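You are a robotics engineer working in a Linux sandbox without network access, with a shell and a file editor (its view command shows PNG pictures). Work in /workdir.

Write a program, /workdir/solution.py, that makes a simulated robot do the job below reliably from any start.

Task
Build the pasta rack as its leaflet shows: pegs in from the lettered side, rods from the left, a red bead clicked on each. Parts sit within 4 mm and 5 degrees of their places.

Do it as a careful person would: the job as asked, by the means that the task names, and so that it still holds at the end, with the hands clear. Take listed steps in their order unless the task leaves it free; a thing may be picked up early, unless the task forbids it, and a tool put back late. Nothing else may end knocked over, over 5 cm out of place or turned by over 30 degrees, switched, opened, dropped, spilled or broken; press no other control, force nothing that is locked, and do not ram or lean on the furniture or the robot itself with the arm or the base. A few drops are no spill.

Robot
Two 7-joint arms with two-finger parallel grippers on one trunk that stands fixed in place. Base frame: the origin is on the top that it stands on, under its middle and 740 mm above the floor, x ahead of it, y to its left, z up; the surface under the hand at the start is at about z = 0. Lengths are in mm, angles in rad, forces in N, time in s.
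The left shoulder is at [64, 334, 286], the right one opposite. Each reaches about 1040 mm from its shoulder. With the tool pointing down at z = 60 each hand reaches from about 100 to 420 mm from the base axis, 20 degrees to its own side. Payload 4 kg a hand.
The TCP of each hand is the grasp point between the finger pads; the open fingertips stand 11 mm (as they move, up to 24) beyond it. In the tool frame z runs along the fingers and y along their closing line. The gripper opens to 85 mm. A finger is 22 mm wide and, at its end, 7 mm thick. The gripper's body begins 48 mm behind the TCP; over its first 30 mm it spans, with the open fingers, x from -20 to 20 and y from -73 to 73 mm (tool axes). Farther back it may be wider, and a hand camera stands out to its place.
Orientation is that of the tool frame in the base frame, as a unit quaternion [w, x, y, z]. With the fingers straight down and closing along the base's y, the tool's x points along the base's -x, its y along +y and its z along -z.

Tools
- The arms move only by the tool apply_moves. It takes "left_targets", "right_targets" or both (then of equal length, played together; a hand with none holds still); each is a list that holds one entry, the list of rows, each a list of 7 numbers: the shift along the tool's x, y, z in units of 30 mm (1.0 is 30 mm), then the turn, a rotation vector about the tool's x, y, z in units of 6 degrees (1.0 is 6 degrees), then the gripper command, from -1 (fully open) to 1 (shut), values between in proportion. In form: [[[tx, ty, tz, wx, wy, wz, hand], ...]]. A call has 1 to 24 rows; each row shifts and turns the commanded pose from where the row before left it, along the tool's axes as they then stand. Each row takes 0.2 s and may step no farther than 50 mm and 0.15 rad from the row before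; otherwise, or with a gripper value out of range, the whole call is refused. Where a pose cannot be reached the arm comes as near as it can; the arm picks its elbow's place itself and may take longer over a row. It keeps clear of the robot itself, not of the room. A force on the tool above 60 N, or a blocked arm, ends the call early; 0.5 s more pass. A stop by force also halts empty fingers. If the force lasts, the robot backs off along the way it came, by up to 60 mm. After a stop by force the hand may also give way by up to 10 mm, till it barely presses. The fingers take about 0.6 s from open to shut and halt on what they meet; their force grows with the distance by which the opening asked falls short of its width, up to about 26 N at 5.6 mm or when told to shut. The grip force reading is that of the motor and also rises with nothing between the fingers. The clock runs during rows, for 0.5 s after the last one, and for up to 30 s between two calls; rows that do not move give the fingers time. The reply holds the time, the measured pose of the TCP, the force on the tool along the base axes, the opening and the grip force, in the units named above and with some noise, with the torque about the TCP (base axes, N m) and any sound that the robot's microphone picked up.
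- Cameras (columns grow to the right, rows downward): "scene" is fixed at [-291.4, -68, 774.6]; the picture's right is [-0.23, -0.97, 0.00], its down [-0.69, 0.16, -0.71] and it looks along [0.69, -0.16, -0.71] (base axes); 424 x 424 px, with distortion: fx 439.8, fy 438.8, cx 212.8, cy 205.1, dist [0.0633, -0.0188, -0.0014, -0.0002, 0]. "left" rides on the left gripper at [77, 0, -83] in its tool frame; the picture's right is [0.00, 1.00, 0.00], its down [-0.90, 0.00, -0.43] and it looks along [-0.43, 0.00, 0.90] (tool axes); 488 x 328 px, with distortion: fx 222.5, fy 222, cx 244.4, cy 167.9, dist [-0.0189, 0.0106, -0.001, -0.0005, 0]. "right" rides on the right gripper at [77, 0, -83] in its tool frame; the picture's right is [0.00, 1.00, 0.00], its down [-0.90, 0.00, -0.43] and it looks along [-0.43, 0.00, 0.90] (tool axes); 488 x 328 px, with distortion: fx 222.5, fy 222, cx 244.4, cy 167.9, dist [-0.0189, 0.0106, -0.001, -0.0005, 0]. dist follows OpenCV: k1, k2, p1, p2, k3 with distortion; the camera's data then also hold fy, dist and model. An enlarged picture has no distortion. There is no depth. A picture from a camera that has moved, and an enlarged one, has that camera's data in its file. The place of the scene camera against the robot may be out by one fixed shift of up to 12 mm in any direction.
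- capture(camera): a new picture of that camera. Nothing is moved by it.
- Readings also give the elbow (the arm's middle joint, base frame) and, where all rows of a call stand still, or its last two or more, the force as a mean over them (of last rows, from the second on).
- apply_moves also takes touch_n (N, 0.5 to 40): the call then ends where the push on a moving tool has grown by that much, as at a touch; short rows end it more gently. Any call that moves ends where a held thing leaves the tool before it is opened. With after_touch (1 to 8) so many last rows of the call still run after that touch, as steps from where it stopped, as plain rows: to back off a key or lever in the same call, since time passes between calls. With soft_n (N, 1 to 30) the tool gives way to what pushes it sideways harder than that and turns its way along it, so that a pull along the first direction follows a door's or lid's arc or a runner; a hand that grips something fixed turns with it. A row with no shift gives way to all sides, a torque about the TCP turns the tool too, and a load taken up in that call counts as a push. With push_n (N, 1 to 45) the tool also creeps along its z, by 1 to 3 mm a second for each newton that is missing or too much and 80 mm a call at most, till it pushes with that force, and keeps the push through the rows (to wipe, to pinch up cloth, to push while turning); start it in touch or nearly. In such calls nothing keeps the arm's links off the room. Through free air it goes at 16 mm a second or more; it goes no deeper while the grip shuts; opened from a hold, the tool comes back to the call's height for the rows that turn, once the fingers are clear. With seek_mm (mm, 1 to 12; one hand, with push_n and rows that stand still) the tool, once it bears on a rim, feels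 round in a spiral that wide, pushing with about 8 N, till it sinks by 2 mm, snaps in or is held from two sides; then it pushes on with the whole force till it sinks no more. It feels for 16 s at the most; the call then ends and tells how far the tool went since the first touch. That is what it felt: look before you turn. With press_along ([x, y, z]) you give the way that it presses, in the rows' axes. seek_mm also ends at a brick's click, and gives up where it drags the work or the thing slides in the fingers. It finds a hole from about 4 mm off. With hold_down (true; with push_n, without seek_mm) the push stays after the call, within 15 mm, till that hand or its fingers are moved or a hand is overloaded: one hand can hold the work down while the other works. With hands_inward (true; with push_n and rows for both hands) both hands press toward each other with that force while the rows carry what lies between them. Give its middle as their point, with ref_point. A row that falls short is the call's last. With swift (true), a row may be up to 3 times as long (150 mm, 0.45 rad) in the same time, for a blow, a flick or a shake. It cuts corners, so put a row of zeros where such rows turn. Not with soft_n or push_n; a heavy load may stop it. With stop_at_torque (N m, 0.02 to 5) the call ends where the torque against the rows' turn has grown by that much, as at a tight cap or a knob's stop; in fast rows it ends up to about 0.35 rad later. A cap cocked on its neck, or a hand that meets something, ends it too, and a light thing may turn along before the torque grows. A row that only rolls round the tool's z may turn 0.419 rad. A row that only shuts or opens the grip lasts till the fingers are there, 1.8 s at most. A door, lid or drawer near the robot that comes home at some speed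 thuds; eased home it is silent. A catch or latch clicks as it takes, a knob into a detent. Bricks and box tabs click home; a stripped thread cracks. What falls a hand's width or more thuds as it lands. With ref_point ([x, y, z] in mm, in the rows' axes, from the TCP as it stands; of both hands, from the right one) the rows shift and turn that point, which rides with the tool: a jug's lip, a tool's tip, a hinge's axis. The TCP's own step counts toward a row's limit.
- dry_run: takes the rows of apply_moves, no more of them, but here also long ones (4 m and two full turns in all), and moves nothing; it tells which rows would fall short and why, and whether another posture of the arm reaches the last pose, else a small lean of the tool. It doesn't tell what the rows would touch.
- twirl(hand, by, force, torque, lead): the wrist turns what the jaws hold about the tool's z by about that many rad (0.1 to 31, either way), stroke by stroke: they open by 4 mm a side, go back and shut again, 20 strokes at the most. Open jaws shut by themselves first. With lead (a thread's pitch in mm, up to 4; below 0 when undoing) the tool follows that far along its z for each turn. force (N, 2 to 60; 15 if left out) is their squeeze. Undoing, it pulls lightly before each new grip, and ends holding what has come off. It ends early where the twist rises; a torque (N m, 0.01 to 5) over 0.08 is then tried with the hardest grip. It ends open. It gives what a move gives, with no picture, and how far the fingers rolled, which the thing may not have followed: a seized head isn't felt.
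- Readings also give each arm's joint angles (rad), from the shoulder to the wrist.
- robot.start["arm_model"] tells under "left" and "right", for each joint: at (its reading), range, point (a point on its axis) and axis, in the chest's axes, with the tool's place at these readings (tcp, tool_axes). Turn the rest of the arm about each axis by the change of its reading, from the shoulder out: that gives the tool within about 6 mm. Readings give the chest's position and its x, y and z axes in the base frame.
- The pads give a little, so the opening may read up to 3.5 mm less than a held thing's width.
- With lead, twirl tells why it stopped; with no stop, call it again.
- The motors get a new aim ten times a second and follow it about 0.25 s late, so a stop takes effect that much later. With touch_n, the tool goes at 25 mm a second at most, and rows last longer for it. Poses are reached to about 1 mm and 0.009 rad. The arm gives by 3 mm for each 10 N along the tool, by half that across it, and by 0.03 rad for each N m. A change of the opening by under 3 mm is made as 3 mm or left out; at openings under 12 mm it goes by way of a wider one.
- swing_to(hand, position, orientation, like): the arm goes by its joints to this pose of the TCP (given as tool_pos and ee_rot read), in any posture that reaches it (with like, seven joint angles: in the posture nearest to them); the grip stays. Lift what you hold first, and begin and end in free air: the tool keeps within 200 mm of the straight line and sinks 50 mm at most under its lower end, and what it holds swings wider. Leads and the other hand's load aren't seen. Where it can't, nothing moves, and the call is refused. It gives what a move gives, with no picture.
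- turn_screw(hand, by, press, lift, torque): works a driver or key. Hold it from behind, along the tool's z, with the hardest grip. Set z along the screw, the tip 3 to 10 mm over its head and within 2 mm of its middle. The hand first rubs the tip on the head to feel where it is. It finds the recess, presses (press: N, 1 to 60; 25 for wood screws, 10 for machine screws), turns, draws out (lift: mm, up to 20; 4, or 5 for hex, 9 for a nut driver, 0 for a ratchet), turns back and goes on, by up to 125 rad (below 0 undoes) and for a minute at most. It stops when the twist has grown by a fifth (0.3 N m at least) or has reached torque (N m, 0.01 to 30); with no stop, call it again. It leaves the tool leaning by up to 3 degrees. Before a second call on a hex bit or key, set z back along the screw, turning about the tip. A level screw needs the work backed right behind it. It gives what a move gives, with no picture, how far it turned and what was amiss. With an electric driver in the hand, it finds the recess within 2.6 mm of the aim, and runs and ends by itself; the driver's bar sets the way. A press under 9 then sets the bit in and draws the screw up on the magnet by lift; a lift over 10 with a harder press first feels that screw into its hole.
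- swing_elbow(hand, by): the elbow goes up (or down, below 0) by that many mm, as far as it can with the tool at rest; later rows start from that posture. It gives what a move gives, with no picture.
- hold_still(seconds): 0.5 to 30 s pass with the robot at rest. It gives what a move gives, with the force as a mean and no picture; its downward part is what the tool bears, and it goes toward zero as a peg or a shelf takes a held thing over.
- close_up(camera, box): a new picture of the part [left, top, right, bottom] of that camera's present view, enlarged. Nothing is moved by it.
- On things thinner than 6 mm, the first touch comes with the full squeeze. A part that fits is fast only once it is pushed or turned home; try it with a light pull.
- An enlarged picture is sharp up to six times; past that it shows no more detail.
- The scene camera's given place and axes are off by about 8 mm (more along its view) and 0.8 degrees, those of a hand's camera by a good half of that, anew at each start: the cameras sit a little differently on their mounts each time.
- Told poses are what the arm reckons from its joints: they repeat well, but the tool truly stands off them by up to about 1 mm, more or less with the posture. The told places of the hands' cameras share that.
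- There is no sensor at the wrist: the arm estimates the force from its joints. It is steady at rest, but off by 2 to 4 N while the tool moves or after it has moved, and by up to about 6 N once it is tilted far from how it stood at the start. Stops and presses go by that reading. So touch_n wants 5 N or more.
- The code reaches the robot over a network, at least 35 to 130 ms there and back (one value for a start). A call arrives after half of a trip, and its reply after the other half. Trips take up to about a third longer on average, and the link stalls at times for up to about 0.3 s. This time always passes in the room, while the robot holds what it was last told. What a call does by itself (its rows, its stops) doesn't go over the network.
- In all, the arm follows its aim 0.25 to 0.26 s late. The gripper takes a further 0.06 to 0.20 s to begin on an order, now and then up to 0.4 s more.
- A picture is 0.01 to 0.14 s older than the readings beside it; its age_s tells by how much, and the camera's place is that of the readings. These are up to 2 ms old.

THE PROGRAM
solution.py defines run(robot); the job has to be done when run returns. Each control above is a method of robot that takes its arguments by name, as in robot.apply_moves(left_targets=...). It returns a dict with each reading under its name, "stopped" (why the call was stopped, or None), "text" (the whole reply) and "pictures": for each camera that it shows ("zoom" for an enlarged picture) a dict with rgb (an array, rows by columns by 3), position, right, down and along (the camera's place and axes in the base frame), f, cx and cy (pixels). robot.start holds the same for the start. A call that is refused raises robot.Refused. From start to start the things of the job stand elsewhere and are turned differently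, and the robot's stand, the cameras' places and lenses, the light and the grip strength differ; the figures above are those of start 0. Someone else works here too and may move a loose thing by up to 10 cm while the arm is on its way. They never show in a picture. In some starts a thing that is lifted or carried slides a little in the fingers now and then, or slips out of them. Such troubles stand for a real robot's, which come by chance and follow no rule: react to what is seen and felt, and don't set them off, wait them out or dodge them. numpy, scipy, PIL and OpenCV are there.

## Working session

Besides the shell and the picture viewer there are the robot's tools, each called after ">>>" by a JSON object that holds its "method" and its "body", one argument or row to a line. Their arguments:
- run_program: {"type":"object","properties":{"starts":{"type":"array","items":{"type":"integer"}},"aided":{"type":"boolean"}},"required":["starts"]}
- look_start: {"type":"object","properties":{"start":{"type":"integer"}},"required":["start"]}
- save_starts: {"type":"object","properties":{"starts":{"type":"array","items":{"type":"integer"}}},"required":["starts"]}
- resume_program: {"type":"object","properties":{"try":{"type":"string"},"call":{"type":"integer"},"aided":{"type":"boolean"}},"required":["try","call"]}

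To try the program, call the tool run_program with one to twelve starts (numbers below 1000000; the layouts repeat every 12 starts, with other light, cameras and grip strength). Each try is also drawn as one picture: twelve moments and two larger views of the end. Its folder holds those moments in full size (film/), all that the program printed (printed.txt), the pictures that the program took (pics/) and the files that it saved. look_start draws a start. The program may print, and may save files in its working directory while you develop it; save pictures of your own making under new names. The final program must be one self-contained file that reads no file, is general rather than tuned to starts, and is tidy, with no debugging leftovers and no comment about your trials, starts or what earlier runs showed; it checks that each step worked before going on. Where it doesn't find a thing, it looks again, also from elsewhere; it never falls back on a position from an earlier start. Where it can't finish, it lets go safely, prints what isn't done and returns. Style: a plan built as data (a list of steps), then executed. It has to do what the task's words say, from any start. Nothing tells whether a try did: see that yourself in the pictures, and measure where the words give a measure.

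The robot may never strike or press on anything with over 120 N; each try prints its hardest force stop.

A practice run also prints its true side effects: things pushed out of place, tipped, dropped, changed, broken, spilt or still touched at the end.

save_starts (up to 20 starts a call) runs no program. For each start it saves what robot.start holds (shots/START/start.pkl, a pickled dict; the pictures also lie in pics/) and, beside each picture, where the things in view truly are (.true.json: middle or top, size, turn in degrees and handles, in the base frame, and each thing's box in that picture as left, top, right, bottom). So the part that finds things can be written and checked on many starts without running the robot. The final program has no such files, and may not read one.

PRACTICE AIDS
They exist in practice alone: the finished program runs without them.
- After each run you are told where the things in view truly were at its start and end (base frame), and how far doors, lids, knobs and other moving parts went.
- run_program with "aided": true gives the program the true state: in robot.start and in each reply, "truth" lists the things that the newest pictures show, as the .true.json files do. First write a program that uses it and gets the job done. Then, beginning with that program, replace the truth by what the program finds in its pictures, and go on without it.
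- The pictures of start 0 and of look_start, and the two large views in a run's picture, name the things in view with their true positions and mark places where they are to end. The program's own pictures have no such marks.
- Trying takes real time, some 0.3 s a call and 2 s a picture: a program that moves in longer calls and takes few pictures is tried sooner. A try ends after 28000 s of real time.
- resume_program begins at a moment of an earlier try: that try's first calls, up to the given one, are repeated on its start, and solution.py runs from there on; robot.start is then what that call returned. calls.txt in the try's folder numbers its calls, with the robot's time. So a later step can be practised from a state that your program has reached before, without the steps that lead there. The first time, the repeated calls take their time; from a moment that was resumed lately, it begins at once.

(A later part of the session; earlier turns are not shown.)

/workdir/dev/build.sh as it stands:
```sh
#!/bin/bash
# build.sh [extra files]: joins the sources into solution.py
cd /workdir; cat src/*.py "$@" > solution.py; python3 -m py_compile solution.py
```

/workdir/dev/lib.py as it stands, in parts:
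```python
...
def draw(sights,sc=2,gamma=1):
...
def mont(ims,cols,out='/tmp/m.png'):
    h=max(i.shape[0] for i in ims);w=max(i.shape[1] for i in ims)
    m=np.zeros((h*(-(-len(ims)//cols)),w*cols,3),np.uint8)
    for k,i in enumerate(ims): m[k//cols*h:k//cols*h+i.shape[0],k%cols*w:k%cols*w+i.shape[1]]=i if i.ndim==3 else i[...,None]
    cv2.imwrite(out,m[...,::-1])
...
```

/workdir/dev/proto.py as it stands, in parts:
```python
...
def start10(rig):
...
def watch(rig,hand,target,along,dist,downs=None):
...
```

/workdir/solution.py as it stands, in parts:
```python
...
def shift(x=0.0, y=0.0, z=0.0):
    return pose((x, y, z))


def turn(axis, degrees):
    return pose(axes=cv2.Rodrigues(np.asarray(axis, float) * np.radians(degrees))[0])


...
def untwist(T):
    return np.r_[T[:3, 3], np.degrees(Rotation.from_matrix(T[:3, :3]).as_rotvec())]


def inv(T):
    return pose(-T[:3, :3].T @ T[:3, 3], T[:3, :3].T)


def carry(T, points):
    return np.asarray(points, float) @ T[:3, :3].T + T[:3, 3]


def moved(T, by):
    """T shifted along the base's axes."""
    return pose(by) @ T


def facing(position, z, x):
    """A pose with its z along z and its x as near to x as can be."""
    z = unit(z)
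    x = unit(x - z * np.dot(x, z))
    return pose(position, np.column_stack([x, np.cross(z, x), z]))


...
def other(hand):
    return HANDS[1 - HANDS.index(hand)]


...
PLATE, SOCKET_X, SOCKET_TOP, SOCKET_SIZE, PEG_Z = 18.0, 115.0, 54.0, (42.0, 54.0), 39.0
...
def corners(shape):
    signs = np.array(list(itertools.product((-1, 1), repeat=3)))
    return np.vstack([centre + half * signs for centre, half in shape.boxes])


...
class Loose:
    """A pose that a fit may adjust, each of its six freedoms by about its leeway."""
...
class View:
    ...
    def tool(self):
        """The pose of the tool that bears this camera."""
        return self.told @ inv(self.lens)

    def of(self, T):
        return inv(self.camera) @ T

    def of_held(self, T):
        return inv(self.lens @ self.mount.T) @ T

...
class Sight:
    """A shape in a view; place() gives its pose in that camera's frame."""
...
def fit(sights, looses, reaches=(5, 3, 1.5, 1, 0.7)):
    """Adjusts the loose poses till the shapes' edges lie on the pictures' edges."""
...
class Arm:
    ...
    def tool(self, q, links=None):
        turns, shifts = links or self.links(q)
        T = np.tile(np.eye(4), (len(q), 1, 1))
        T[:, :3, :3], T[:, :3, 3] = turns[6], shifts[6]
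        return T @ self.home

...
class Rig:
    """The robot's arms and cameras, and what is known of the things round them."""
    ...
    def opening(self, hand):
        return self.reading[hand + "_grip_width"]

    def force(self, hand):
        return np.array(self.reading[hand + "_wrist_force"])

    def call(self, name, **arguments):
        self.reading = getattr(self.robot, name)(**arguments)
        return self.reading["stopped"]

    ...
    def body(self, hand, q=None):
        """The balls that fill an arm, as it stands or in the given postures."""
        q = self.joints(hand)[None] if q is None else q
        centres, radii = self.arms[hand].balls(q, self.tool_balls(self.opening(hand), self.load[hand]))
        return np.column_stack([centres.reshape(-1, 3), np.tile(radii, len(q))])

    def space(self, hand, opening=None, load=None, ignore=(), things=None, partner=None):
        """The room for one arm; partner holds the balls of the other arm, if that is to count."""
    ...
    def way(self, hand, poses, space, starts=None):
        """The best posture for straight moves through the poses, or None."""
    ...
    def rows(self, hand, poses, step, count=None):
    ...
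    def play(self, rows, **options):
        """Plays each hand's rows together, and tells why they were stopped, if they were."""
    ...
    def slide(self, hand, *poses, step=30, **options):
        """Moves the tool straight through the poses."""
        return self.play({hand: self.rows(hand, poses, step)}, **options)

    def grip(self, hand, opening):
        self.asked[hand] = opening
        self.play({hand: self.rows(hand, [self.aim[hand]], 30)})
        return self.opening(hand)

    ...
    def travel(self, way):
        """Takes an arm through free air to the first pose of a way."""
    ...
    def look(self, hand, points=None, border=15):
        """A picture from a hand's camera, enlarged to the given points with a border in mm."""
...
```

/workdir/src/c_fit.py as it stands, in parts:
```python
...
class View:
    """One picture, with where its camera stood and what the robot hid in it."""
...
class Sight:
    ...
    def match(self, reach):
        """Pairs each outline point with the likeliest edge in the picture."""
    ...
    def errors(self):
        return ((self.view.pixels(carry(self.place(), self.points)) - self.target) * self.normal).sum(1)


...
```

```bash
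cd /workdir; cat src/e_rig.py dev/proto.py dev/x1.py dev/lib.py
```

```text
# ------------------------------------------------------------------ driving the robot

OPEN = 85.0
Way = namedtuple("Way", "hand poses trail cost")


class Rig:
    """The robot's arms and cameras, and what is known of the things round them."""

    def __init__(self, robot):
        self.robot, self.reading = robot, robot.start
        chest = pose(robot.start["chest position"], Rotation.from_matrix(np.array(robot.start["chest axes"]).T).as_matrix())
        self.arms = {hand: Arm(robot.start["arm_model"][hand], chest) for hand in HANDS}
        self.mounts = {hand: Loose(np.eye(4), (5, 5, 12, 0.6, 0.6, 0.6)) for hand in HANDS}
        self.lens = {hand: inv(self.tool(hand)) @ View(robot.start["pictures"][hand], None).told for hand in HANDS}
        self.aim = {hand: self.tool(hand) for hand in HANDS}
        self.asked = {hand: OPEN for hand in HANDS}
        self.load = {hand: None for hand in HANDS}
        self.things, self.walls, self.heard = [], [], ""
        self.random = np.random.default_rng(0)

    # readings

    def tool(self, hand):
        w, x, y, z = self.reading[hand + "_ee_rot"]
        return pose(self.reading[hand + "_tool_pos"], Rotation.from_quat([x, y, z, w]).as_matrix())

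    def joints(self, hand):
        return np.array(self.reading[hand + "_joint angles"])

    def opening(self, hand):
        return self.reading[hand + "_grip_width"]

    def force(self, hand):
        return np.array(self.reading[hand + "_wrist_force"])

    def call(self, name, **arguments):
        self.reading = getattr(self.robot, name)(**arguments)
        return self.reading["stopped"]

    # room

    def tool_balls(self, opening, load=None):
        return np.vstack([hand_balls(opening)] + ([filling_balls(load[0].shape, load[1])] if load else []))

    def body(self, hand, q=None):
        """The balls that fill an arm, as it stands or in the given postures."""
        q = self.joints(hand)[None] if q is None else q
        centres, radii = self.arms[hand].balls(q, self.tool_balls(self.opening(hand), self.load[hand]))
        return np.column_stack([centres.reshape(-1, 3), np.tile(radii, len(q))])

    def space(self, hand, opening=None, load=None, ignore=(), things=None, partner=None):
        """The room for one arm; partner holds the balls of the other arm, if that is to count."""
        held = [entry[0] for entry in self.load.values() if entry]
        boxes = [box for thing in (self.things if things is None else things)
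                 if thing not in ignore and thing not in held and not (load and thing is load[0])
                 for box in placed_boxes(thing.shape, thing.T)]
        others = [TRUNK, self.arms[other(hand)].column] + ([] if partner is None else [partner])
        opening = self.opening(hand) if opening is None else opening
        return Space(self.arms[hand], self.tool_balls(opening, load), boxes, self.walls, np.vstack(others))

    def way(self, hand, poses, space, starts=None):
        """The best posture for straight moves through the poses, or None."""
        trail, cost = space.follow(poses, starts)
        if not len(trail):
            return None
        arm = self.arms[hand]
        elbow = arm.balls(trail[:, 0], np.zeros((0, 4)))[0][:, 6]
        cost = cost + (arm.shoulder[2] + arm.upper - elbow[:, 2]) / 300
        cost = cost + 0.3 * np.abs(trail[:, 0] - self.joints(hand)).max(1) + 0.1 * np.abs(trail[:, 0, [0, 2, 4]]).sum(1)
        return Way(hand, poses, trail[cost.argmin()], cost.min())

    # moves

    def rows(self, hand, poses, step, count=None):
        rows, now = [], self.aim[hand]
        for target in poses:
            far, angle = apart(now, target)
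            steps, start = count or int(max(far / step, angle / min(6, step / 4))) + 1, now
            for k in range(steps):
                new = glide(start, target, (k + 1) / steps)
                d = untwist(inv(now) @ new)
                rows.append(([float(v) for v in np.r_[d[:3] / 30, d[3:] / 6, 1 - 2 * self.asked[hand] / OPEN]], new))
                now = new
        return rows

    def play(self, rows, **options):
        """Plays each hand's rows together, and tells why they were stopped, if they were."""
        for k in range(0, len(next(iter(rows.values()))), 24):
            targets = {hand + "_targets": [[row for row, _ in part[k:k + 24]]] for hand, part in rows.items()}
            stopped = self.call("apply_moves", **targets, **options)
            for hand, part in rows.items():
                aim = part[k:k + 24][-1][1]
                astray = stopped or "push_n" in options or apart(aim, self.tool(hand))[0] > 15
                self.aim[hand] = self.tool(hand) if astray else aim
            if stopped:
                return stopped
        return None

    def slide(self, hand, *poses, step=30, **options):
        """Moves the tool straight through the poses."""
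        return self.play({hand: self.rows(hand, poses, step)}, **options)

    def grip(self, hand, opening):
        self.asked[hand] = opening
        self.play({hand: self.rows(hand, [self.aim[hand]], 30)})
        return self.opening(hand)

    def swing(self, hand, T, q):
        x, y, z, w = Rotation.from_matrix(T[:3, :3]).as_quat()
        stopped = self.call("swing_to", hand=hand, position=[float(v) for v in T[:3, 3]],
                            orientation=[float(v) for v in (w, x, y, z)], like=[float(v) for v in q])
        self.aim[hand] = self.tool(hand) if stopped else T
        return stopped

    def travel(self, way):
        """Takes an arm through free air to the first pose of a way."""
        hand, arm, goal = way.hand, self.arms[way.hand], way.trail[0]
        space = self.space(hand, load=self.load[hand], partner=self.body(other(hand)))
        route = space.route(self.joints(hand), goal, self.random)
        if route is None:
            raise Trouble("no clear route for the %s arm" % hand)
        hops = [a + (b - a) * (k + 1) / count for a, b in zip(route, route[1:])
                for count in [int(np.abs(b - a).max() / 1.0) + 1] for k in range(count)]
        for k, q in enumerate(hops):
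            try:
                stopped = self.swing(hand, way.poses[0] if k == len(hops) - 1 else arm.tool(q[None])[0], q)
            except self.robot.Refused as refusal:
                raise Trouble("the %s arm refused a swing: %s" % (hand, refusal))
            if stopped:
                raise Trouble("the %s arm was stopped on its way: %s" % (hand, stopped))
            if np.abs(self.joints(hand) - q).max() > 0.1: print("swing off", self.joints(hand) - q)

    # pictures

    def view(self, picture, hand):
        return View(picture, self.mounts[hand], hand, self.lens[hand], self.opening(hand),
                    np.vstack([self.body(other(hand)), self.body(hand)[:LIMB_BALLS], TRUNK] + [arm.column for arm in self.arms.values()]))

    def look(self, hand, points=None, border=15):
        """A picture from a hand's camera, enlarged to the given points with a border in mm."""
        if points is not None:
            whole = View(self.robot.start["pictures"][hand], None)
            seen = carry(inv(self.tool(hand) @ self.lens[hand] @ self.mounts[hand].T), points)
            uv = whole.pixels(seen)
            uv, pad = uv[uv[:, 0] > -1e3], border * whole.f[0] / max(np.median(seen[:, 2]), 50)
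            if len(uv):
                size = np.array([whole.width, whole.height])
                low, high = np.clip(uv.min(0) - pad, 0, size), np.clip(uv.max(0) + pad, 0, size)
                span = size * np.clip(((high - low) / size).max(), 0.2, 1)
                low = np.clip((low + high - span) / 2, 0, size - span)
                if span[0] < 0.9 * size[0]:
                    box = [int(v) for v in np.r_[low, low + span]]
                    return self.view(self.robot.close_up(camera=hand, box=box)["pictures"]["zoom"], hand)
        return self.view(self.robot.capture(camera=hand)["pictures"][hand], hand)

    def viewpoint(self, hand, target, along, distance, down):
        """The tool pose from which the camera looks along that way at the target."""
        along = unit(along)
        return facing(target - along * distance, along, np.cross(down, along)) @ inv(self.lens[hand] @ self.mounts[hand].T)

import pickle,time
np.set_printoptions(precision=2, suppress=True, linewidth=170)
def lying(kind,x,y,yaw):
    # truth convention: z axis of the part lies along (sin yaw, -cos yaw)
    d=np.array([np.sin(np.radians(yaw)),-np.cos(np.radians(yaw)),0])
    mid,z={'post':(115,9),'peg':((PEG_SHANK-PEG_HEAD)/2,8),'rod':((ROD_SHAFT-ROD_HEAD)/2,19)}[kind]
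    return Thing(kind,facing(np.array([x,y,z])-d*mid,d,Z))
def start10(rig):
    t=[Thing('foot',on_table(283.5,57.5,-93.8)),lying('post',521,-237,92+90*0),lying('post',460,-289,92),Thing('bar',on_table(393,-183,2)),Thing('bar',on_table(334,-255,-6)),
       lying('peg',249,-380,85),lying('peg',324,-465,108)]+[lying('rod',x,392.4,0) for x in (257,303,349,395,441)]+[Thing('bead',on_table(x,y,0)) for x,y in [(257,-128),(88,-181),(146,-208),(142,-350),(133,-302)]]
    for p in t[1:3]:
        m=p.middle; p.T=moved(turn(Z,-90)@moved(p.T,-m),m)
    t.append(Thing('leaflet',on_table(615,80,0),Shape().bulk((0,0,133),(200,470,266))))
    rig.things=t; rig.walls=[(X,740),(-Y,720)]
    rig.mounts['left'].prior=twist(np.array([1.64,0.88,15.63,0.17,-0.35,-0.16]))
    rig.mounts['right'].prior=twist(np.array([3.98,-0.74,-2.97,-0.36,0.15,-0.23]))
    return t
def watch(rig,hand,target,along,dist,downs=None):
    ways=[]
    sp=rig.space(hand,load=rig.load[hand],partner=rig.body(other(hand)))
    for d in downs or [X,-X,Y,-Y]:
        if np.linalg.norm(np.cross(unit(d),unit(along)))<.3: continue
        w=rig.way(hand,[rig.viewpoint(hand,np.array(target,float),along,dist,np.array(d,float))],sp)
        if w: ways.append(w)
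    if not ways: print('no view',target,along); return False
    rig.travel(min(ways,key=lambda w:w.cost)); rig.call('hold_still',seconds=.5); return True
def vdump(v):
    d=dict(v.__dict__); d['mount']=v.mount.T; d.pop('slack'); return d
def run(robot):
    rig=Rig(robot); t=start10(rig); out=[]
    def shots(tag,hand,thing,specs):
        for target,along,dist,size in specs:
            c=carry(thing.T,target)
            if watch(rig,hand,c,along,dist):
                out.append((tag,thing.T,vdump(rig.look(hand,c[None],size))))
    shots('post','right',t[1],[((0,0,115),(0,0,-1),260,100),((0,0,115),(.5,0,-1),260,100),((0,0,15),(.8,0,-1),200,30),((0,0,215),(.8,0,-1),200,30),((0,0,15),(.3,.5,-1),200,30),((0,0,215),(.3,-.5,-1),200,30)])
    shots('bar','right',t[4],[((0,0,30),(0,0,-1),260,90),((0,0,30),(.8,0,-1),260,90),((0,-70,30),(1,.4,-1),200,40),((0,70,30),(1,-.4,-1),200,40),((0,0,30),(-.8,0,-1),260,90)])
    shots('peg','right',t[5],[((0,0,15),(0,0,-1),170,40),((0,0,15),(0,-.7,-1),170,40),((0,0,15),(-.6,0,-1),170,40),((0,0,15),(.4,0,-1),170,40)])
    shots('bead','right',t[12],[((0,0,11),(0,0,-1),170,15),((0,0,11),(0,.9,-1),170,15),((0,0,11),(-.9,0,-1),170,15)])
    shots('rod','left',t[9],[((0,0,125),(0,0,-1),280,130),((0,0,125),(.6,0,-1),280,130),((0,0,0),(0,0,-1),170,25),((0,0,265),(0,0,-1),170,20),((0,0,0),(.6,0,-1),170,25),((0,0,265),(.6,0,-1),170,20)])
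    pickle.dump(out,open('data.pkl','wb'))
import glob,pickle,sys,time,json
for _f in sorted(glob.glob('/workdir/src/*.py')): exec(compile(open(_f).read(),_f,'exec'))
np.set_printoptions(precision=2, suppress=True, linewidth=170)
def draw(sights,sc=2,gamma=1):
    v=sights[0].view
    im=cv2.resize((255*(v.rgb/255.)**gamma).astype(np.uint8),None,fx=sc,fy=sc,interpolation=cv2.INTER_CUBIC)
    for s in sights:
        p,_,_=s.outline()
        for u in v.pixels(carry(s.place(),p)): cv2.circle(im,tuple(int(a) for a in ((u+.5)*sc-.5)*16),16,(0,255,0),-1,cv2.LINE_AA,4)
        if hasattr(s,'target'):
            for u,e in zip(s.target,s.errors()):
                if abs(e)>1: cv2.circle(im,tuple(int(a) for a in ((u+.5)*sc-.5)*16),16,(255,0,255),-1,cv2.LINE_AA,4)
    return im
def mont(ims,cols,out='/tmp/m.png'):
    h=max(i.shape[0] for i in ims);w=max(i.shape[1] for i in ims)
    m=np.zeros((h*(-(-len(ims)//cols)),w*cols,3),np.uint8)
    for k,i in enumerate(ims): m[k//cols*h:k//cols*h+i.shape[0],k%cols*w:k%cols*w+i.shape[1]]=i if i.ndim==3 else i[...,None]
    cv2.imwrite(out,m[...,::-1])
def dimfit(sights,looses,make,dims,names,reaches=(2,1,1,.7,.7),sig=3):
    """joint fit of poses and dimensions (dev only)"""
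    dims=np.array(dims,float)
    for reach in reaches:
        for s in sights: s.shape=make(dims)[s.key]
        fit(sights,looses,(reach,))
        for s in sights: s.match(reach)
        free=[(l,k) for l in looses for k in range(6) if l.leeway[k]>0]
        err=lambda: np.concatenate([s.errors() for s in sights]); e=err(); J=[]
        for l,k in free:
            l.d[k]+=.01;J.append((err()-e)/.01);l.d[k]-=.01
        for k in range(len(dims)):
            d=dims.copy();d[k]+=.002;new=make(d);col=[]
            for s in sights:
                eye=inv(s.place())[:3,3]
                P=np.vstack([new[s.key].marks[:,:3],new[s.key].outline(eye)[0]])
                if not len(s.points): continue
                from scipy.spatial import cKDTree
                idx=cKDTree(P).query(s.points)[1]; old=s.points; e0=s.errors(); ok=np.linalg.norm(P[idx]-old,axis=1)<.01
                s.points=P[idx]; col.append((s.errors()-e0)/.002*ok); s.points=old
            J.append(np.concatenate(col))
        J=np.array(J).T; lee=np.r_[[l.leeway[k] for l,k in free],[sig]*len(dims)]; now=np.r_[[l.d[k] for l,k in free],np.zeros(len(dims))]
        sc=np.concatenate([np.full(len(s.points),s.scale) for s in sights]);tr=np.concatenate([s.trust for s in sights]); st=np.zeros(len(lee))
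        for sh in (1,.6,.4,.3,.25):
            w=tr/(1.5+.6*sc)**2/(1+((e+J@st)/np.maximum(sh*reach*sc,.6))**2)**2
            H=J.T@(J*w[:,None])+np.diag(lee**-2); st=-np.linalg.solve(H,J.T@(w*e)+now/lee**2)
        for (l,k),c in zip(free,st): l.d[k]+=c
        dims+=st[len(free):]
    for s in sights: s.shape=make(dims)[s.key]
    print('support',fit(sights,looses,(.7,)))
    for n,d,s in zip(names,dims,np.sqrt(np.diag(np.linalg.inv(H)))[len(free):]): print('  %s %.2f +- %.2f'%(n,d,s))
    return dims
def vload(d):
    v=View.__new__(View); v.__dict__.update(d); v.mount=Loose(d['mount'],[0]*6); v.slack=Loose(np.eye(4),(0.3,0.3,0.3,.06,.06,.06)); return v
```

```bash
cd /workdir; ls start0/pics pics shots/10 runs/006_start10; cat runs/006_start10/calls.txt | head -20; cat dev/mont.py
```

```text
pics:

runs/006_start10:
calls.txt
data.pkl
film
film.png
pics
printed.txt
solution.py

shots/10:
pics
start.pkl

start0/pics:
000_left.json
000_left.png
000_right.json
000_right.png
000_scene.json
000_scene.png
1 2.7 s swing_to
2 5.3 s swing_to
3 8.1 s swing_to
4 9.2 s hold_still
5 9.4 s close_up
6 12.9 s swing_to
7 14.1 s hold_still
8 14.2 s close_up
9 16.9 s swing_to
10 19.1 s swing_to
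11 20.7 s swing_to
12 21.9 s hold_still
13 22.1 s close_up
14 24.0 s swing_to
15 26.7 s swing_to
16 29.0 s swing_to
17 30.1 s hold_still
18 30.2 s close_up
19 32.6 s swing_to
20 36.1 s swing_to
import sys,numpy as np
from PIL import Image
# mont.py out cols flip scale files...
out,cols,flip,sc=sys.argv[1],int(sys.argv[2]),int(sys.argv[3]),float(sys.argv[4])
ims=[Image.open(f).convert('RGB') for f in sys.argv[5:]]
if flip: ims=[i.rotate(180) for i in ims]
ims=[i.resize((int(i.width*sc),int(i.height*sc)),Image.LANCZOS) for i in ims]
w=max(i.width for i in ims);h=max(i.height for i in ims)
m=Image.new('RGB',(w*cols,h*((len(ims)+cols-1)//cols)))
for k,i in enumerate(ims): m.paste(i,(k%cols*w,k//cols*h))
m.save(out)
```

>>> {"method": "look_start", "body": {
  "start": 10
}}

```text
clock: 0.0
left_tool_pos: [458.6, 29.6, 251.1]
left_ee_rot: [0.0, 0.001, 1.0, 0.0]
left_wrist_force: [0.0, 0.0, 0.0]
left_moment: [0.0, 0.0, 0.0]
left_grip_width: 85.2
left_grasp_force: 0.1
left_joint angles: [0.604, 0.496, -0.061, 1.384, 0.031, 1.262, 2.475]
left_elbow: [228.0, 221.2, 656.0]
right_tool_pos: [417.1, -348.4, 308.9]
right_ee_rot: [0.001, 0.001, 1.0, 0.0]
right_wrist_force: [0.0, 0.0, 0.0]
right_moment: [0.0, 0.0, 0.0]
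right_grip_width: 85.2
right_grasp_force: 0.0
right_joint angles: [2.039, -0.712, 1.34, 1.74, 0.691, 1.588, 2.388]
right_elbow: [191.0, -566.9, 607.9]
chest position: [0.1, -0.1, 285.8]
chest axes: [[1.0, -0.0004, 0.0], [0.0004, 1.0, 0.0], [0.0, 0.0, 1.0]]
pictures: runs/007_start10/pics/000_scene.png, runs/007_start10/pics/000_right.png, runs/007_start10/pics/000_left.png
```

View /workdir/runs/007_start10/pics/000_scene.png

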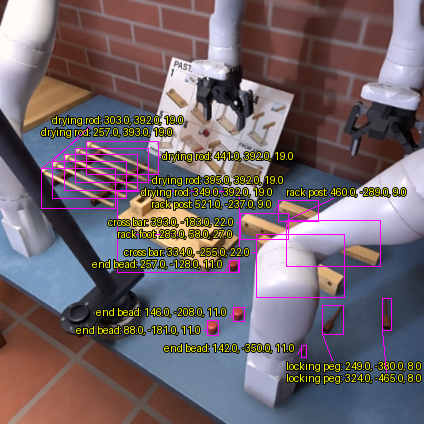

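```bash
cd /workdir; ls shots/10/pics; cat shots/10/pics/*scene.true.json | python3 -c "
import json,sys
d=json.load(sys.stdin)
for t in (d if isinstance(d,list) else d.get('things',d)): print(t)
"
```

```text
000_left.json
000_left.png
000_left.true.json
000_right.json
000_right.png
000_right.true.json
000_scene.json
000_scene.png
000_scene.true.json
{'name': 'rack foot', 'centre': [283.0, 58.0, 27.0], 'size': [300.0, 130.0, 54.0], 'yaw': -94.0, 'tilt': 0, 'foot_top_z': [0.0, 54.0], 'box': [117, 191, 239, 272]}
{'name': 'rack post', 'centre': [521.0, -237.0, 9.0], 'size': [18.0, 30.0, 230.0], 'yaw': 92.0, 'tilt': 90, 'foot_top_z': [0.0, 18.0], 'box': [278, 200, 318, 221]}
{'name': 'cross bar', 'centre': [393.0, -183.0, 22.0], 'size': [28.0, 210.0, 43.0], 'yaw': 2.0, 'tilt': 0, 'foot_top_z': [0.0, 43.0], 'box': [240, 213, 288, 239]}
{'name': 'locking peg', 'centre': [249.0, -380.0, 8.0], 'size': [16.0, 16.0, 78.0], 'yaw': -95.0, 'tilt': 90, 'foot_top_z': [-1.0, 17.0], 'box': [322, 305, 343, 334]}
{'name': 'rack post', 'centre': [460.0, -289.0, 9.0], 'size': [18.0, 30.0, 230.0], 'yaw': 92.0, 'tilt': 90, 'foot_top_z': [0.0, 18.0], 'box': [286, 220, 380, 266]}
{'name': 'cross bar', 'centre': [334.0, -255.0, 22.0], 'size': [28.0, 210.0, 43.0], 'yaw': -6.0, 'tilt': 0, 'foot_top_z': [0.0, 43.0], 'box': [256, 234, 344, 297]}
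{'name': 'locking peg', 'centre': [324.0, -465.0, 8.0], 'size': [16.0, 16.0, 78.0], 'yaw': -72.0, 'tilt': 90, 'foot_top_z': [-1.0, 17.0], 'box': [382, 298, 391, 330]}
{'name': 'drying rod', 'centre': [257.0, 393.0, 19.0], 'size': [20.0, 20.0, 289.0], 'yaw': 0.0, 'tilt': 90, 'foot_top_z': [7.0, 31.0], 'box': [41, 168, 115, 208]}
{'name': 'drying rod', 'centre': [303.0, 392.0, 19.0], 'size': [20.0, 20.0, 289.0], 'yaw': 0.0, 'tilt': 90, 'foot_top_z': [7.0, 31.0], 'box': [52, 161, 126, 198]}
{'name': 'drying rod', 'centre': [349.0, 392.0, 19.0], 'size': [20.0, 20.0, 289.0], 'yaw': 0.0, 'tilt': 90, 'foot_top_z': [7.0, 31.0], 'box': [64, 154, 137, 190]}
{'name': 'drying rod', 'centre': [395.0, 392.0, 19.0], 'size': [20.0, 20.0, 289.0], 'yaw': 0.0, 'tilt': 90, 'foot_top_z': [7.0, 31.0], 'box': [75, 148, 148, 182]}
{'name': 'drying rod', 'centre': [441.0, 392.0, 19.0], 'size': [20.0, 20.0, 289.0], 'yaw': 0.0, 'tilt': 90, 'foot_top_z': [7.0, 31.0], 'box': [86, 141, 158, 174]}
{'name': 'end bead', 'centre': [257.0, -128.0, 11.0], 'size': [22.0, 22.0, 21.0], 'yaw': -57.0, 'tilt': 0, 'foot_top_z': [0.0, 21.0], 'box': [229, 260, 238, 272]}
{'name': 'end bead', 'centre': [88.0, -181.0, 11.0], 'size': [22.0, 22.0, 21.0], 'yaw': -26.0, 'tilt': 0, 'foot_top_z': [0.0, 21.0], 'box': [207, 320, 218, 335]}
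{'name': 'end bead', 'centre': [146.0, -208.0, 11.0], 'size': [22.0, 22.0, 21.0], 'yaw': -114.0, 'tilt': 0, 'foot_top_z': [0.0, 21.0], 'box': [233, 307, 244, 321]}
{'name': 'end bead', 'centre': [142.0, -350.0, 11.0], 'size': [22.0, 22.0, 21.0], 'yaw': -123.0, 'tilt': 0, 'foot_top_z': [0.0, 21.0], 'box': [301, 345, 306, 357]}
```

```bash
cd /workdir; cat >> dev/proto.py <<'EOF'

class Counted:
    def __init__(s,robot,n=0): s.r=robot; s.n=n; s.start=robot.start; s.Refused=robot.Refused
    def __getattr__(s,name):
        f=getattr(s.r,name)
        def g(**k):
            s.n+=1; return f(**k)
        return g
def say(rig,tag,hand):
    r=rig.reading
    txt=[l for l in r['text'].splitlines() if not l.startswith(('left_','right_','chest','clock'))]
    print('#%d %s t=%.1f pos'%(rig.robot.n,tag,r['clock']),rig.tool(hand)[:3,3],'F',rig.force(hand),'M',r[hand+'_moment'],'open',rig.opening(hand),r[hand+'_grasp_force'],'|',r['stopped'],'|',txt)
def save(rig,tag,**more):
    st=dict(start=rig.robot.start,things=[(t.kind,t.T) for t in rig.things],aim=rig.aim,asked=rig.asked,
            load={h:l and (rig.things.index(l[0]),l[1]) for h,l in rig.load.items()},n=rig.robot.n,more=more,reading={k:v for k,v in rig.reading.items() if k!='pictures'})
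    pickle.dump(st,open('ck_%s.pkl'%tag,'wb')); print('CHECKPOINT',tag,rig.robot.n)
def begin(robot,ck=None):
    robot=Counted(robot)
    if ck:
        st=pickle.load(open(ck,'rb')); robot.start=st['start']; robot.n=st['n']
    rig=Rig(robot); t=start10(rig)
    if ck:
        for a,(k,T) in zip(t,st['things']): a.T=T
        rig.aim,rig.asked,rig.reading=st['aim'],st['asked'],st['reading']
        rig.load={h:l and (t[l[0]],l[1]) for h,l in st['load'].items()}
    return rig,t
def see(rig,hand,thing,leeway,points=None,reaches=(5,3,1.5,1,.7),screens=()):
    v=rig.look(hand,carry(thing.T,corners(thing.shape) if points is None else points))
    L=Loose(thing.T,leeway); s=Sight(v,thing.shape,lambda:v.of(L.T),[(sh,(lambda T=T:v.of(T)),m) for sh,T,m in screens])
    sup=fit([s],[L],reaches); thing.T=L.T
    print('see',thing.kind,'support %.2f'%sup,s.count,L.d,L.doubt); return v
def see_held(rig,hand,leeway,points=None,reaches=(4,2,1.5,1,.7)):
    thing,H=rig.load[hand]
    v=rig.look(hand,carry(rig.tool(hand)@H,corners(thing.shape) if points is None else points))
    L=Loose(H,leeway); s=Sight(v,thing.shape,lambda:v.of_held(L.T))
    sup=fit([s],[L],reaches); rig.load[hand]=(thing,L.T)
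    print('held',thing.kind,'support %.2f'%sup,s.count,L.d,L.doubt); return v
def trim(rig,hand,v,goal):
    "moves so that the camera-derived tool pose is at goal"
    return rig.aim[hand]@inv(v.tool)@goal
def press(rig,hand,along,**o):
    return rig.play({hand:rig.rows(hand,[rig.aim[hand]],30,count=o.pop('count',2))},press_along=[float(a) for a in rig.aim[hand][:3,:3].T@along],**o)
def pick(rig,hand,thing,G,opening,leeway,back=60,points=None,lift=60):
    T=thing.T@G
    rig.grip(hand,opening)
    sp=rig.space(hand,opening,ignore=[thing],partner=rig.body(other(hand)))
    w=rig.way(hand,[T@shift(z=-back),T,moved(T,lift*Z)],sp); print('pick way',w and w.cost)
    rig.travel(w); rig.call('hold_still',seconds=.5)
    v=see(rig,hand,thing,leeway,points)
    T=trim(rig,hand,v,thing.T@G)
    rig.slide(hand,T@shift(z=-20)); rig.slide(hand,T,step=8); say(rig,'at',hand)
    rig.grip(hand,0); say(rig,'shut',hand)
    rig.load[hand]=(thing,inv(rig.tool(hand))@thing.T)
    rig.slide(hand,moved(T,lift*Z),step=15); say(rig,'lifted',hand)
EOF
cat > dev/x2.py <<'EOF'
def post_in(rig,t,post,sx,flip,off):
    hand='right'; foot=t[0]
    G=facing((17.7,0,85),-X-Z,X-Z)
    pick(rig,hand,post,G,55,(0.3,4,4,3,.2,.2))
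    see_held(rig,hand,(1.5,.5,1.5,.5,2,.5),points=[(0,0,0),(0,0,80)])
    goal=lambda h: foot.T@shift(sx*SOCKET_X,0,SOCKET_TOP+h)@turn(Z,flip)@inv(rig.load[hand][1])
    sp=rig.space(hand,load=rig.load[hand],partner=rig.body('left'))
    w=rig.way(hand,[goal(40),goal(6)],sp); print('place way',w and w.cost)
    rig.travel(w); rig.slide(hand,goal(12),step=10); say(rig,'above',hand)
    v=see(rig,hand,foot,(2,2,.2,.1,.1,1),points=[(sx*SOCKET_X+a,b,c) for a in (-30,30) for b in (-40,40) for c in (18,90)],screens=[(post.shape,rig.tool(hand)@rig.load[hand][1],2)])
    v=see_held(rig,hand,(1.5,.5,1.5,.5,2,.5),points=[(0,0,0),(0,0,80)])
    rig.slide(hand,trim(rig,hand,v,moved(goal(3),off)),step=5); say(rig,'ready',hand)
    v=rig.look(hand); print('error',untwist(inv(goal(3)@rig.load[hand][1])@v.tool@rig.load[hand][1]))
    save(rig,'post%d'%sx)
    press(rig,hand,-Z,push_n=15,seek_mm=3); say(rig,'seek',hand)
    v=rig.look(hand); print('post in foot',untwist(inv(foot.T@turn(Z,flip))@v.tool@rig.load[hand][1]))
    post.T=v.tool@rig.load[hand][1]
    rig.grip(hand,50); rig.load[hand]=None
    rig.slide(hand,rig.aim[hand]@shift(z=-70)); say(rig,'away',hand)
    rig.look(hand)
    see(rig,hand,post,(2,2,3,1,1,1))
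def run(robot):
    rig,t=begin(robot)
    watch(rig,'left',(283,170,0),(0,0,-1),330)
    see(rig,'left',t[0],(2,2,.2,.1,.1,1))
    watch(rig,'left',(350,560,0),(0,0,-1),450)
    post_in(rig,t,t[1],1,0,np.zeros(3))
    save(rig,'end')
EOF
dev/build.sh dev/proto.py dev/x2.py; python3 - <<'EOF'
exec(open('/workdir/solution.py').read())
class R: start=pickle.load(open('/workdir/shots/10/start.pkl','rb')); Refused=Exception
rig,t=begin(R)
print(t[1].T,t[2].T)
EOF
```

```text
[[   0.     -1.      0.03  516.99]
 [   0.     -0.03   -1.   -122.07]
 [   1.      0.      0.      9.  ]
 [   0.      0.      0.      1.  ]] [[   0.     -1.      0.03  455.99]
 [   0.     -0.03   -1.   -174.07]
 [   1.      0.      0.      9.  ]
 [   0.      0.      0.      1.  ]]
```

>>> {"method": "run_program", "body": {
  "starts": [10]
}}

```text
start 10: the program crashed; ended at 28 s after 17 calls; force stops 0; side effects: pr post0 is still touched; picture: runs/008_start10/film.png
truly, at the start (base frame, mm): rack foot middle [283.0, 58.0, 27.0], turned -94.0 degrees; rack post middle [521.0, -237.0, 9.0], turned 92.0 degrees; cross bar middle [393.0, -183.0, 22.0], turned 2.0 degrees; locking peg middle [249.0, -380.0, 8.0], turned -95.0 degrees; rack post middle [460.0, -289.0, 9.0], turned 92.0 degrees; cross bar middle [334.0, -255.0, 22.0], turned -6.0 degrees; locking peg middle [324.0, -465.0, 8.0], turned -72.0 degrees; drying rod middle [257.0, 393.0, 19.0], turned 0.0 degrees; drying rod middle [303.0, 392.0, 19.0], turned 0.0 degrees; drying rod middle [349.0, 392.0, 19.0], turned 0.0 degrees; drying rod middle [395.0, 392.0, 19.0], turned 0.0 degrees; drying rod middle [441.0, 392.0, 19.0], turned 0.0 degrees; end bead middle [257.0, -128.0, 11.0], turned -57.0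 degrees; end bead middle [88.0, -181.0, 11.0], turned -26.0 degrees; end bead middle [146.0, -208.0, 11.0], turned -114.0 degrees; end bead middle [142.0, -350.0, 11.0], turned -123.0 degrees
truly, at the end (base frame, mm): rack foot middle [283.0, 58.0, 27.0], turned -94.0 degrees; rack post middle [520.0, -237.0, 69.0], turned 165.0 degrees; cross bar middle [393.0, -183.0, 22.0], turned 2.0 degrees; locking peg middle [249.0, -380.0, 8.0], turned -95.0 degrees; rack post middle [460.0, -289.0, 9.0], turned 92.0 degrees; cross bar middle [334.0, -255.0, 22.0], turned -6.0 degrees; locking peg middle [324.0, -465.0, 8.0], turned -72.0 degrees; drying rod middle [257.0, 393.0, 19.0], turned 0.0 degrees; drying rod middle [303.0, 392.0, 19.0], turned 0.0 degrees; drying rod middle [349.0, 392.0, 19.0], turned 0.0 degrees; drying rod middle [395.0, 392.0, 19.0], turned 0.0 degrees; drying rod middle [441.0, 392.0, 19.0], turned 0.0 degrees; end bead middle [257.0, -128.0, 11.0], turned -57.0 degrees; end bead middle [88.0, -181.0, 11.0], turned -26.0 degrees; end bead middle [146.0, -208.0, 11.0], turned -114.0 degrees; end bead middle [142.0, -350.0, 11.0], turned -123.0 degrees
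see foot support 0.98 467 [-0.06 -0.26 -0.09 -0.01 -0.01 -0.02] [0.16 0.11 0.17 0.09 0.09 0.06]
pick way 2.3787712167459394
see post support 1.00 119 [ 0.   -0.64 -0.12 -0.09 -0.   -0.  ] [0.29 0.33 0.71 0.18 0.2  0.2 ]
#14 at t=23.9 pos [ 519.  -206.1   27. ] F [ 1.   1.2 -2.7] M [0.2, 0.0, 0.08] open 55.2 0.1 | None | ["right joints allow a turn about the tool's z of: [5.76, -2.269]"]
#15 shut t=25.8 pos [ 519.  -206.3   26.9] F [ 1.   0.6 -2.5] M [0.36, -0.01, 0.07] open 30.0 44.5 | None | ["right joints allow a turn about the tool's z of: [5.76, -2.269]"]
#16 lifted t=27.5 pos [ 518.9 -206.7   86.8] F [ 0.4  2.  -4. ] M [0.24, 0.05, -0.13] open 30.0 44.4 | None | ["right joints allow a turn about the tool's z of: [5.76, -2.269]"]
held post support 0.21 48 [ 0.33  0.   -0.46  0.    0.13  0.  ] [1.24 0.5  0.94 0.49 1.97 0.5 ]
place way None
Traceback (most recent call last):
  File "solution.py", line 985, in run
    post_in(rig,t,t[1],1,0,np.zeros(3))
    ~~~~~~~^^^^^^^^^^^^^^^^^^^^^^^^^^^^
  File "solution.py", line 967, in post_in
    rig.travel(w); rig.slide(hand,goal(12),step=10); say(rig,'above',hand)
    ~~~~~~~~~~^^^
  File "solution.py", line 833, in travel
    hand, arm, goal = way.hand, self.arms[way.hand], way.trail[0]
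                      ^^^^^^^^
AttributeError: 'NoneType' object has no attribute 'hand'
```

```bash
cd /workdir; ls runs/008_start10/pics; python3 dev/mont.py /tmp/m.png 2 0 1.5 runs/008_start10/pics/*zoom.png
```

```text
000_left.json
000_left.png
000_right.json
000_right.png
000_scene.json
000_scene.png
003_zoom.json
003_zoom.png
015_zoom.json
015_zoom.png
021_zoom.json
021_zoom.png
```

View /tmp/m.png

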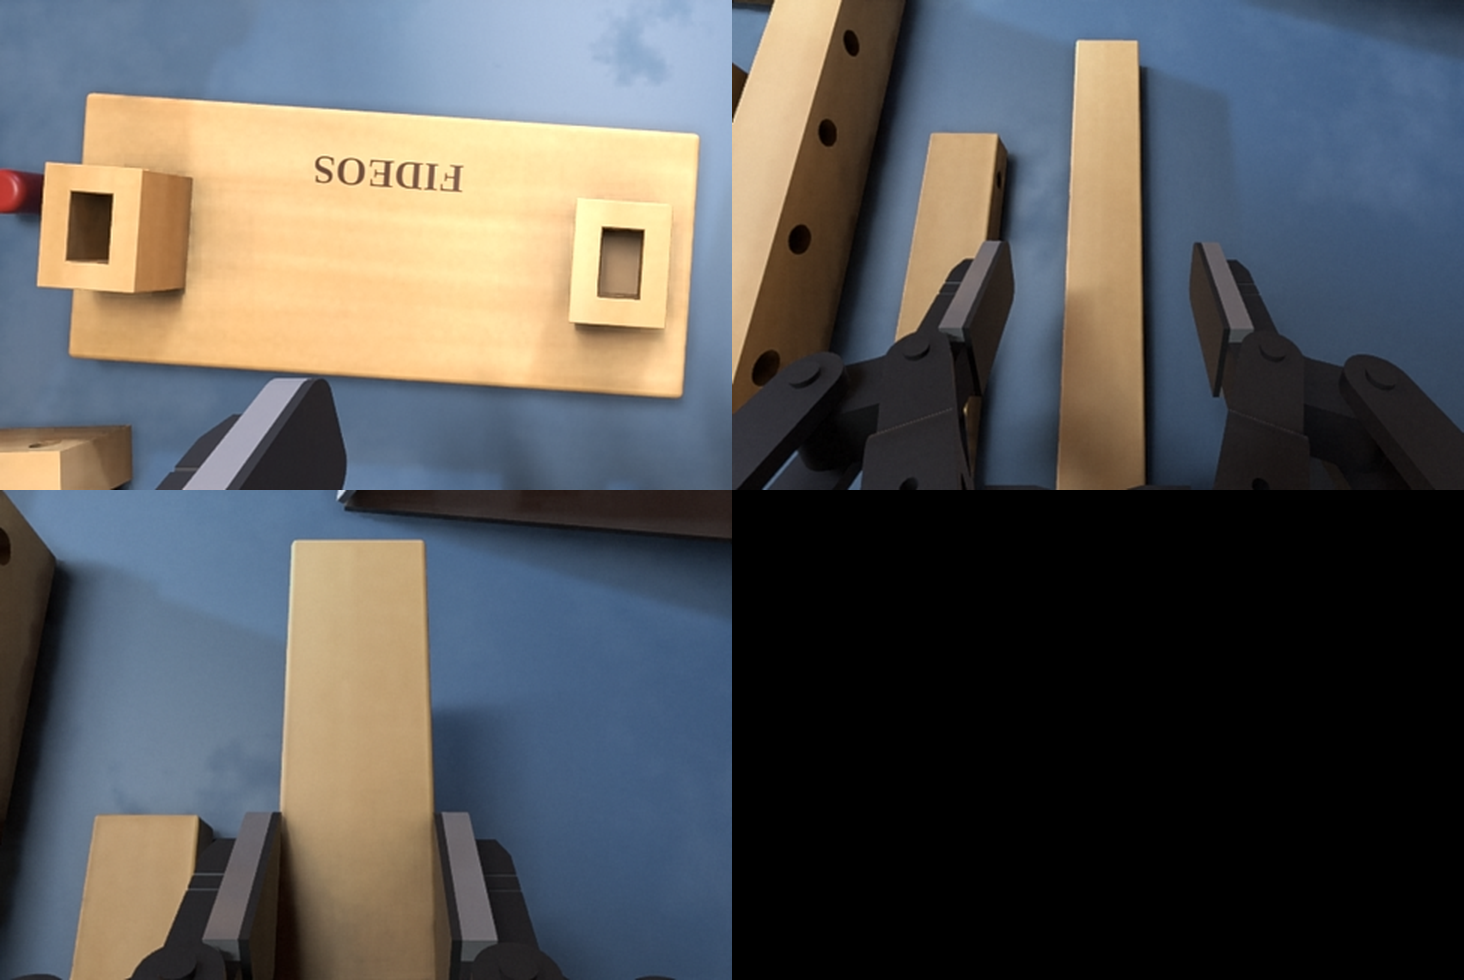

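```bash
cd /workdir; cat runs/008_start10/pics/021_zoom.json; cat > /tmp/t.py <<'EOF'
exec(open('/workdir/dev/lib.py').read()); exec(open('/workdir/dev/proto.py').read())
class R: start=pickle.load(open('/workdir/shots/10/start.pkl','rb')); Refused=Exception
rig,t=begin(R)
print(rig.lens['right'], rig.arms['right'].upper, rig.arms['right'].fore)
p=json.load(open('runs/008_start10/pics/021_zoom.json')); p['rgb']=cv2.imread('runs/008_start10/pics/021_zoom.png')[...,::-1]
v=View(p,rig.mounts['right'],'right',rig.lens['right'],30)
G=facing((17.7,0,85),-X-Z,X-Z)
L=Loose(inv(G),(1.5,.5,1.5,.5,2,.5)); s=Sight(v,t[1].shape,lambda:v.of_held(L.T))
a=draw([s]); print(fit([s],[L],(4,2,1.5,1,.7)),L.d,L.doubt); mont([a,draw([s])],2)
EOF
python3 /tmp/t.py
```

```text
{"position": [519.9, -211.9, 199.6], "right": [0.9995, 0.0303, -0.0018], "down": [0.0279, -0.942, -0.3345], "along": [-0.0118, 0.3343, -0.9424], "f": 437.5, "cx": 252.5, "cy": 164.1, "age_s": 0.048}[[ -0.    -0.9   -0.43  76.03]
 [  1.    -0.    -0.    -0.75]
 [  0.    -0.43   0.9  -82.75]
 [  0.     0.     0.     1.  ]] 420.81769211857056 314.44406497817704
0.2083333283662796 [ 0.07  0.1   0.07 -0.07  0.14  0.02] [1.23 0.47 0.93 0.47 1.95 0.5 ]
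```

View /tmp/m.png

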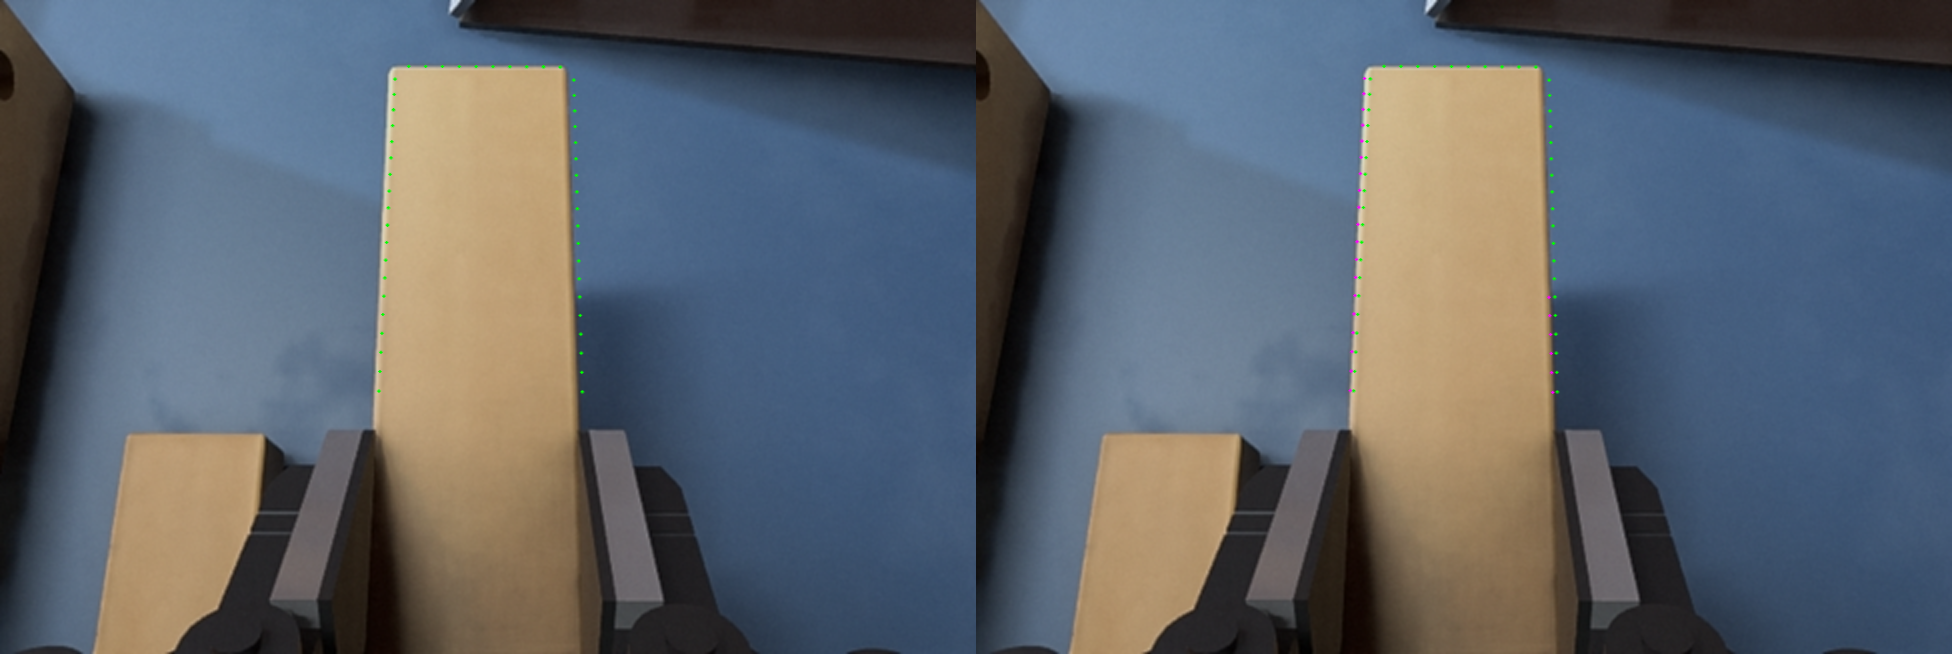

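```bash
cd /workdir; cat >> /tmp/t.py <<'EOF'
L.d[:]=0
for r in (4,2,1.5,1,.7):
    s.match(r); print(r,s.scale,s.errors()[::3],s.trust[::3]); print(fit([s],[L],(r,)),L.d,L.doubt)
EOF
python3 /tmp/t.py
```

```text
[[ -0.    -0.9   -0.43  76.03]
 [  1.    -0.    -0.    -0.75]
 [  0.    -0.43   0.9  -82.75]
 [  0.     0.     0.     1.  ]] 420.81769211857056 314.44406497817704
0.2083333283662796 [ 0.07  0.1   0.07 -0.07  0.14  0.02] [1.23 0.47 0.93 0.47 1.95 0.5 ]
4 3.1169535197923075 [ 0.1   0.06 -0.07 -0.2   4.37  4.37  4.18  4.05  3.31  3.08  3.23  3.05  2.9   2.76  2.46  2.53] [1. 1. 1. 1. 1. 1. 1. 1. 1. 1. 1. 1. 1. 1. 1. 1.]
0.9583333134651184 [-0.3   0.86 -0.26 -0.1  -0.44  0.11] [1.05 0.25 0.76 0.36 1.68 0.49]
2 3.1057857393348405 [ 0.27  0.13 -0.02 -0.16  1.61  1.48  1.2   0.86 -0.03 -0.35  0.76  0.51  0.29  0.09 -0.3  -0.31] [1. 1. 1. 1. 1. 1. 1. 1. 1. 1. 1. 1. 1. 1. 1. 1.]
0.7708333134651184 [ 0.05  0.66  0.01 -0.2  -0.23  0.08] [1.11 0.3  0.8  0.38 1.7  0.49]
1.5 3.1164232285341233 [ 0.27  0.1  -0.1  -0.27  2.26  2.1   1.81  1.46  0.5   0.15  1.15  0.87  0.56  0.3  -0.15 -0.19] [1. 1. 1. 1. 1. 1. 1. 1. 1. 1. 1. 1. 1. 1. 1. 1.]
0.7291666865348816 [ 0.11  0.54  0.07 -0.24 -0.07  0.07] [1.14 0.32 0.83 0.39 1.72 0.49]
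1 3.1193728175192468 [ 0.27  0.1  -0.13 -0.32  2.62  2.46  2.15  1.75  0.86  0.47  1.46  1.14  0.83  0.53  0.05 -0.04] [1. 1. 1. 1. 1. 1. 1. 1. 1. 1. 1. 1. 1. 1. 1. 1.]
0.625 [ 0.16  0.37  0.14 -0.24  0.24  0.05] [1.19 0.37 0.89 0.41 1.82 0.5 ]
0.7 3.122995428811852 [ 0.24  0.07 -0.15 -0.35  1.32  0.89  1.88  1.44  1.2   0.82  0.5   0.15] [1. 1. 1. 1. 1. 1. 1. 1. 1. 1. 1. 1.]
0.2083333283662796 [ 0.07  0.1   0.07 -0.07  0.14  0.02] [1.23 0.47 0.93 0.47 1.95 0.5 ]
```

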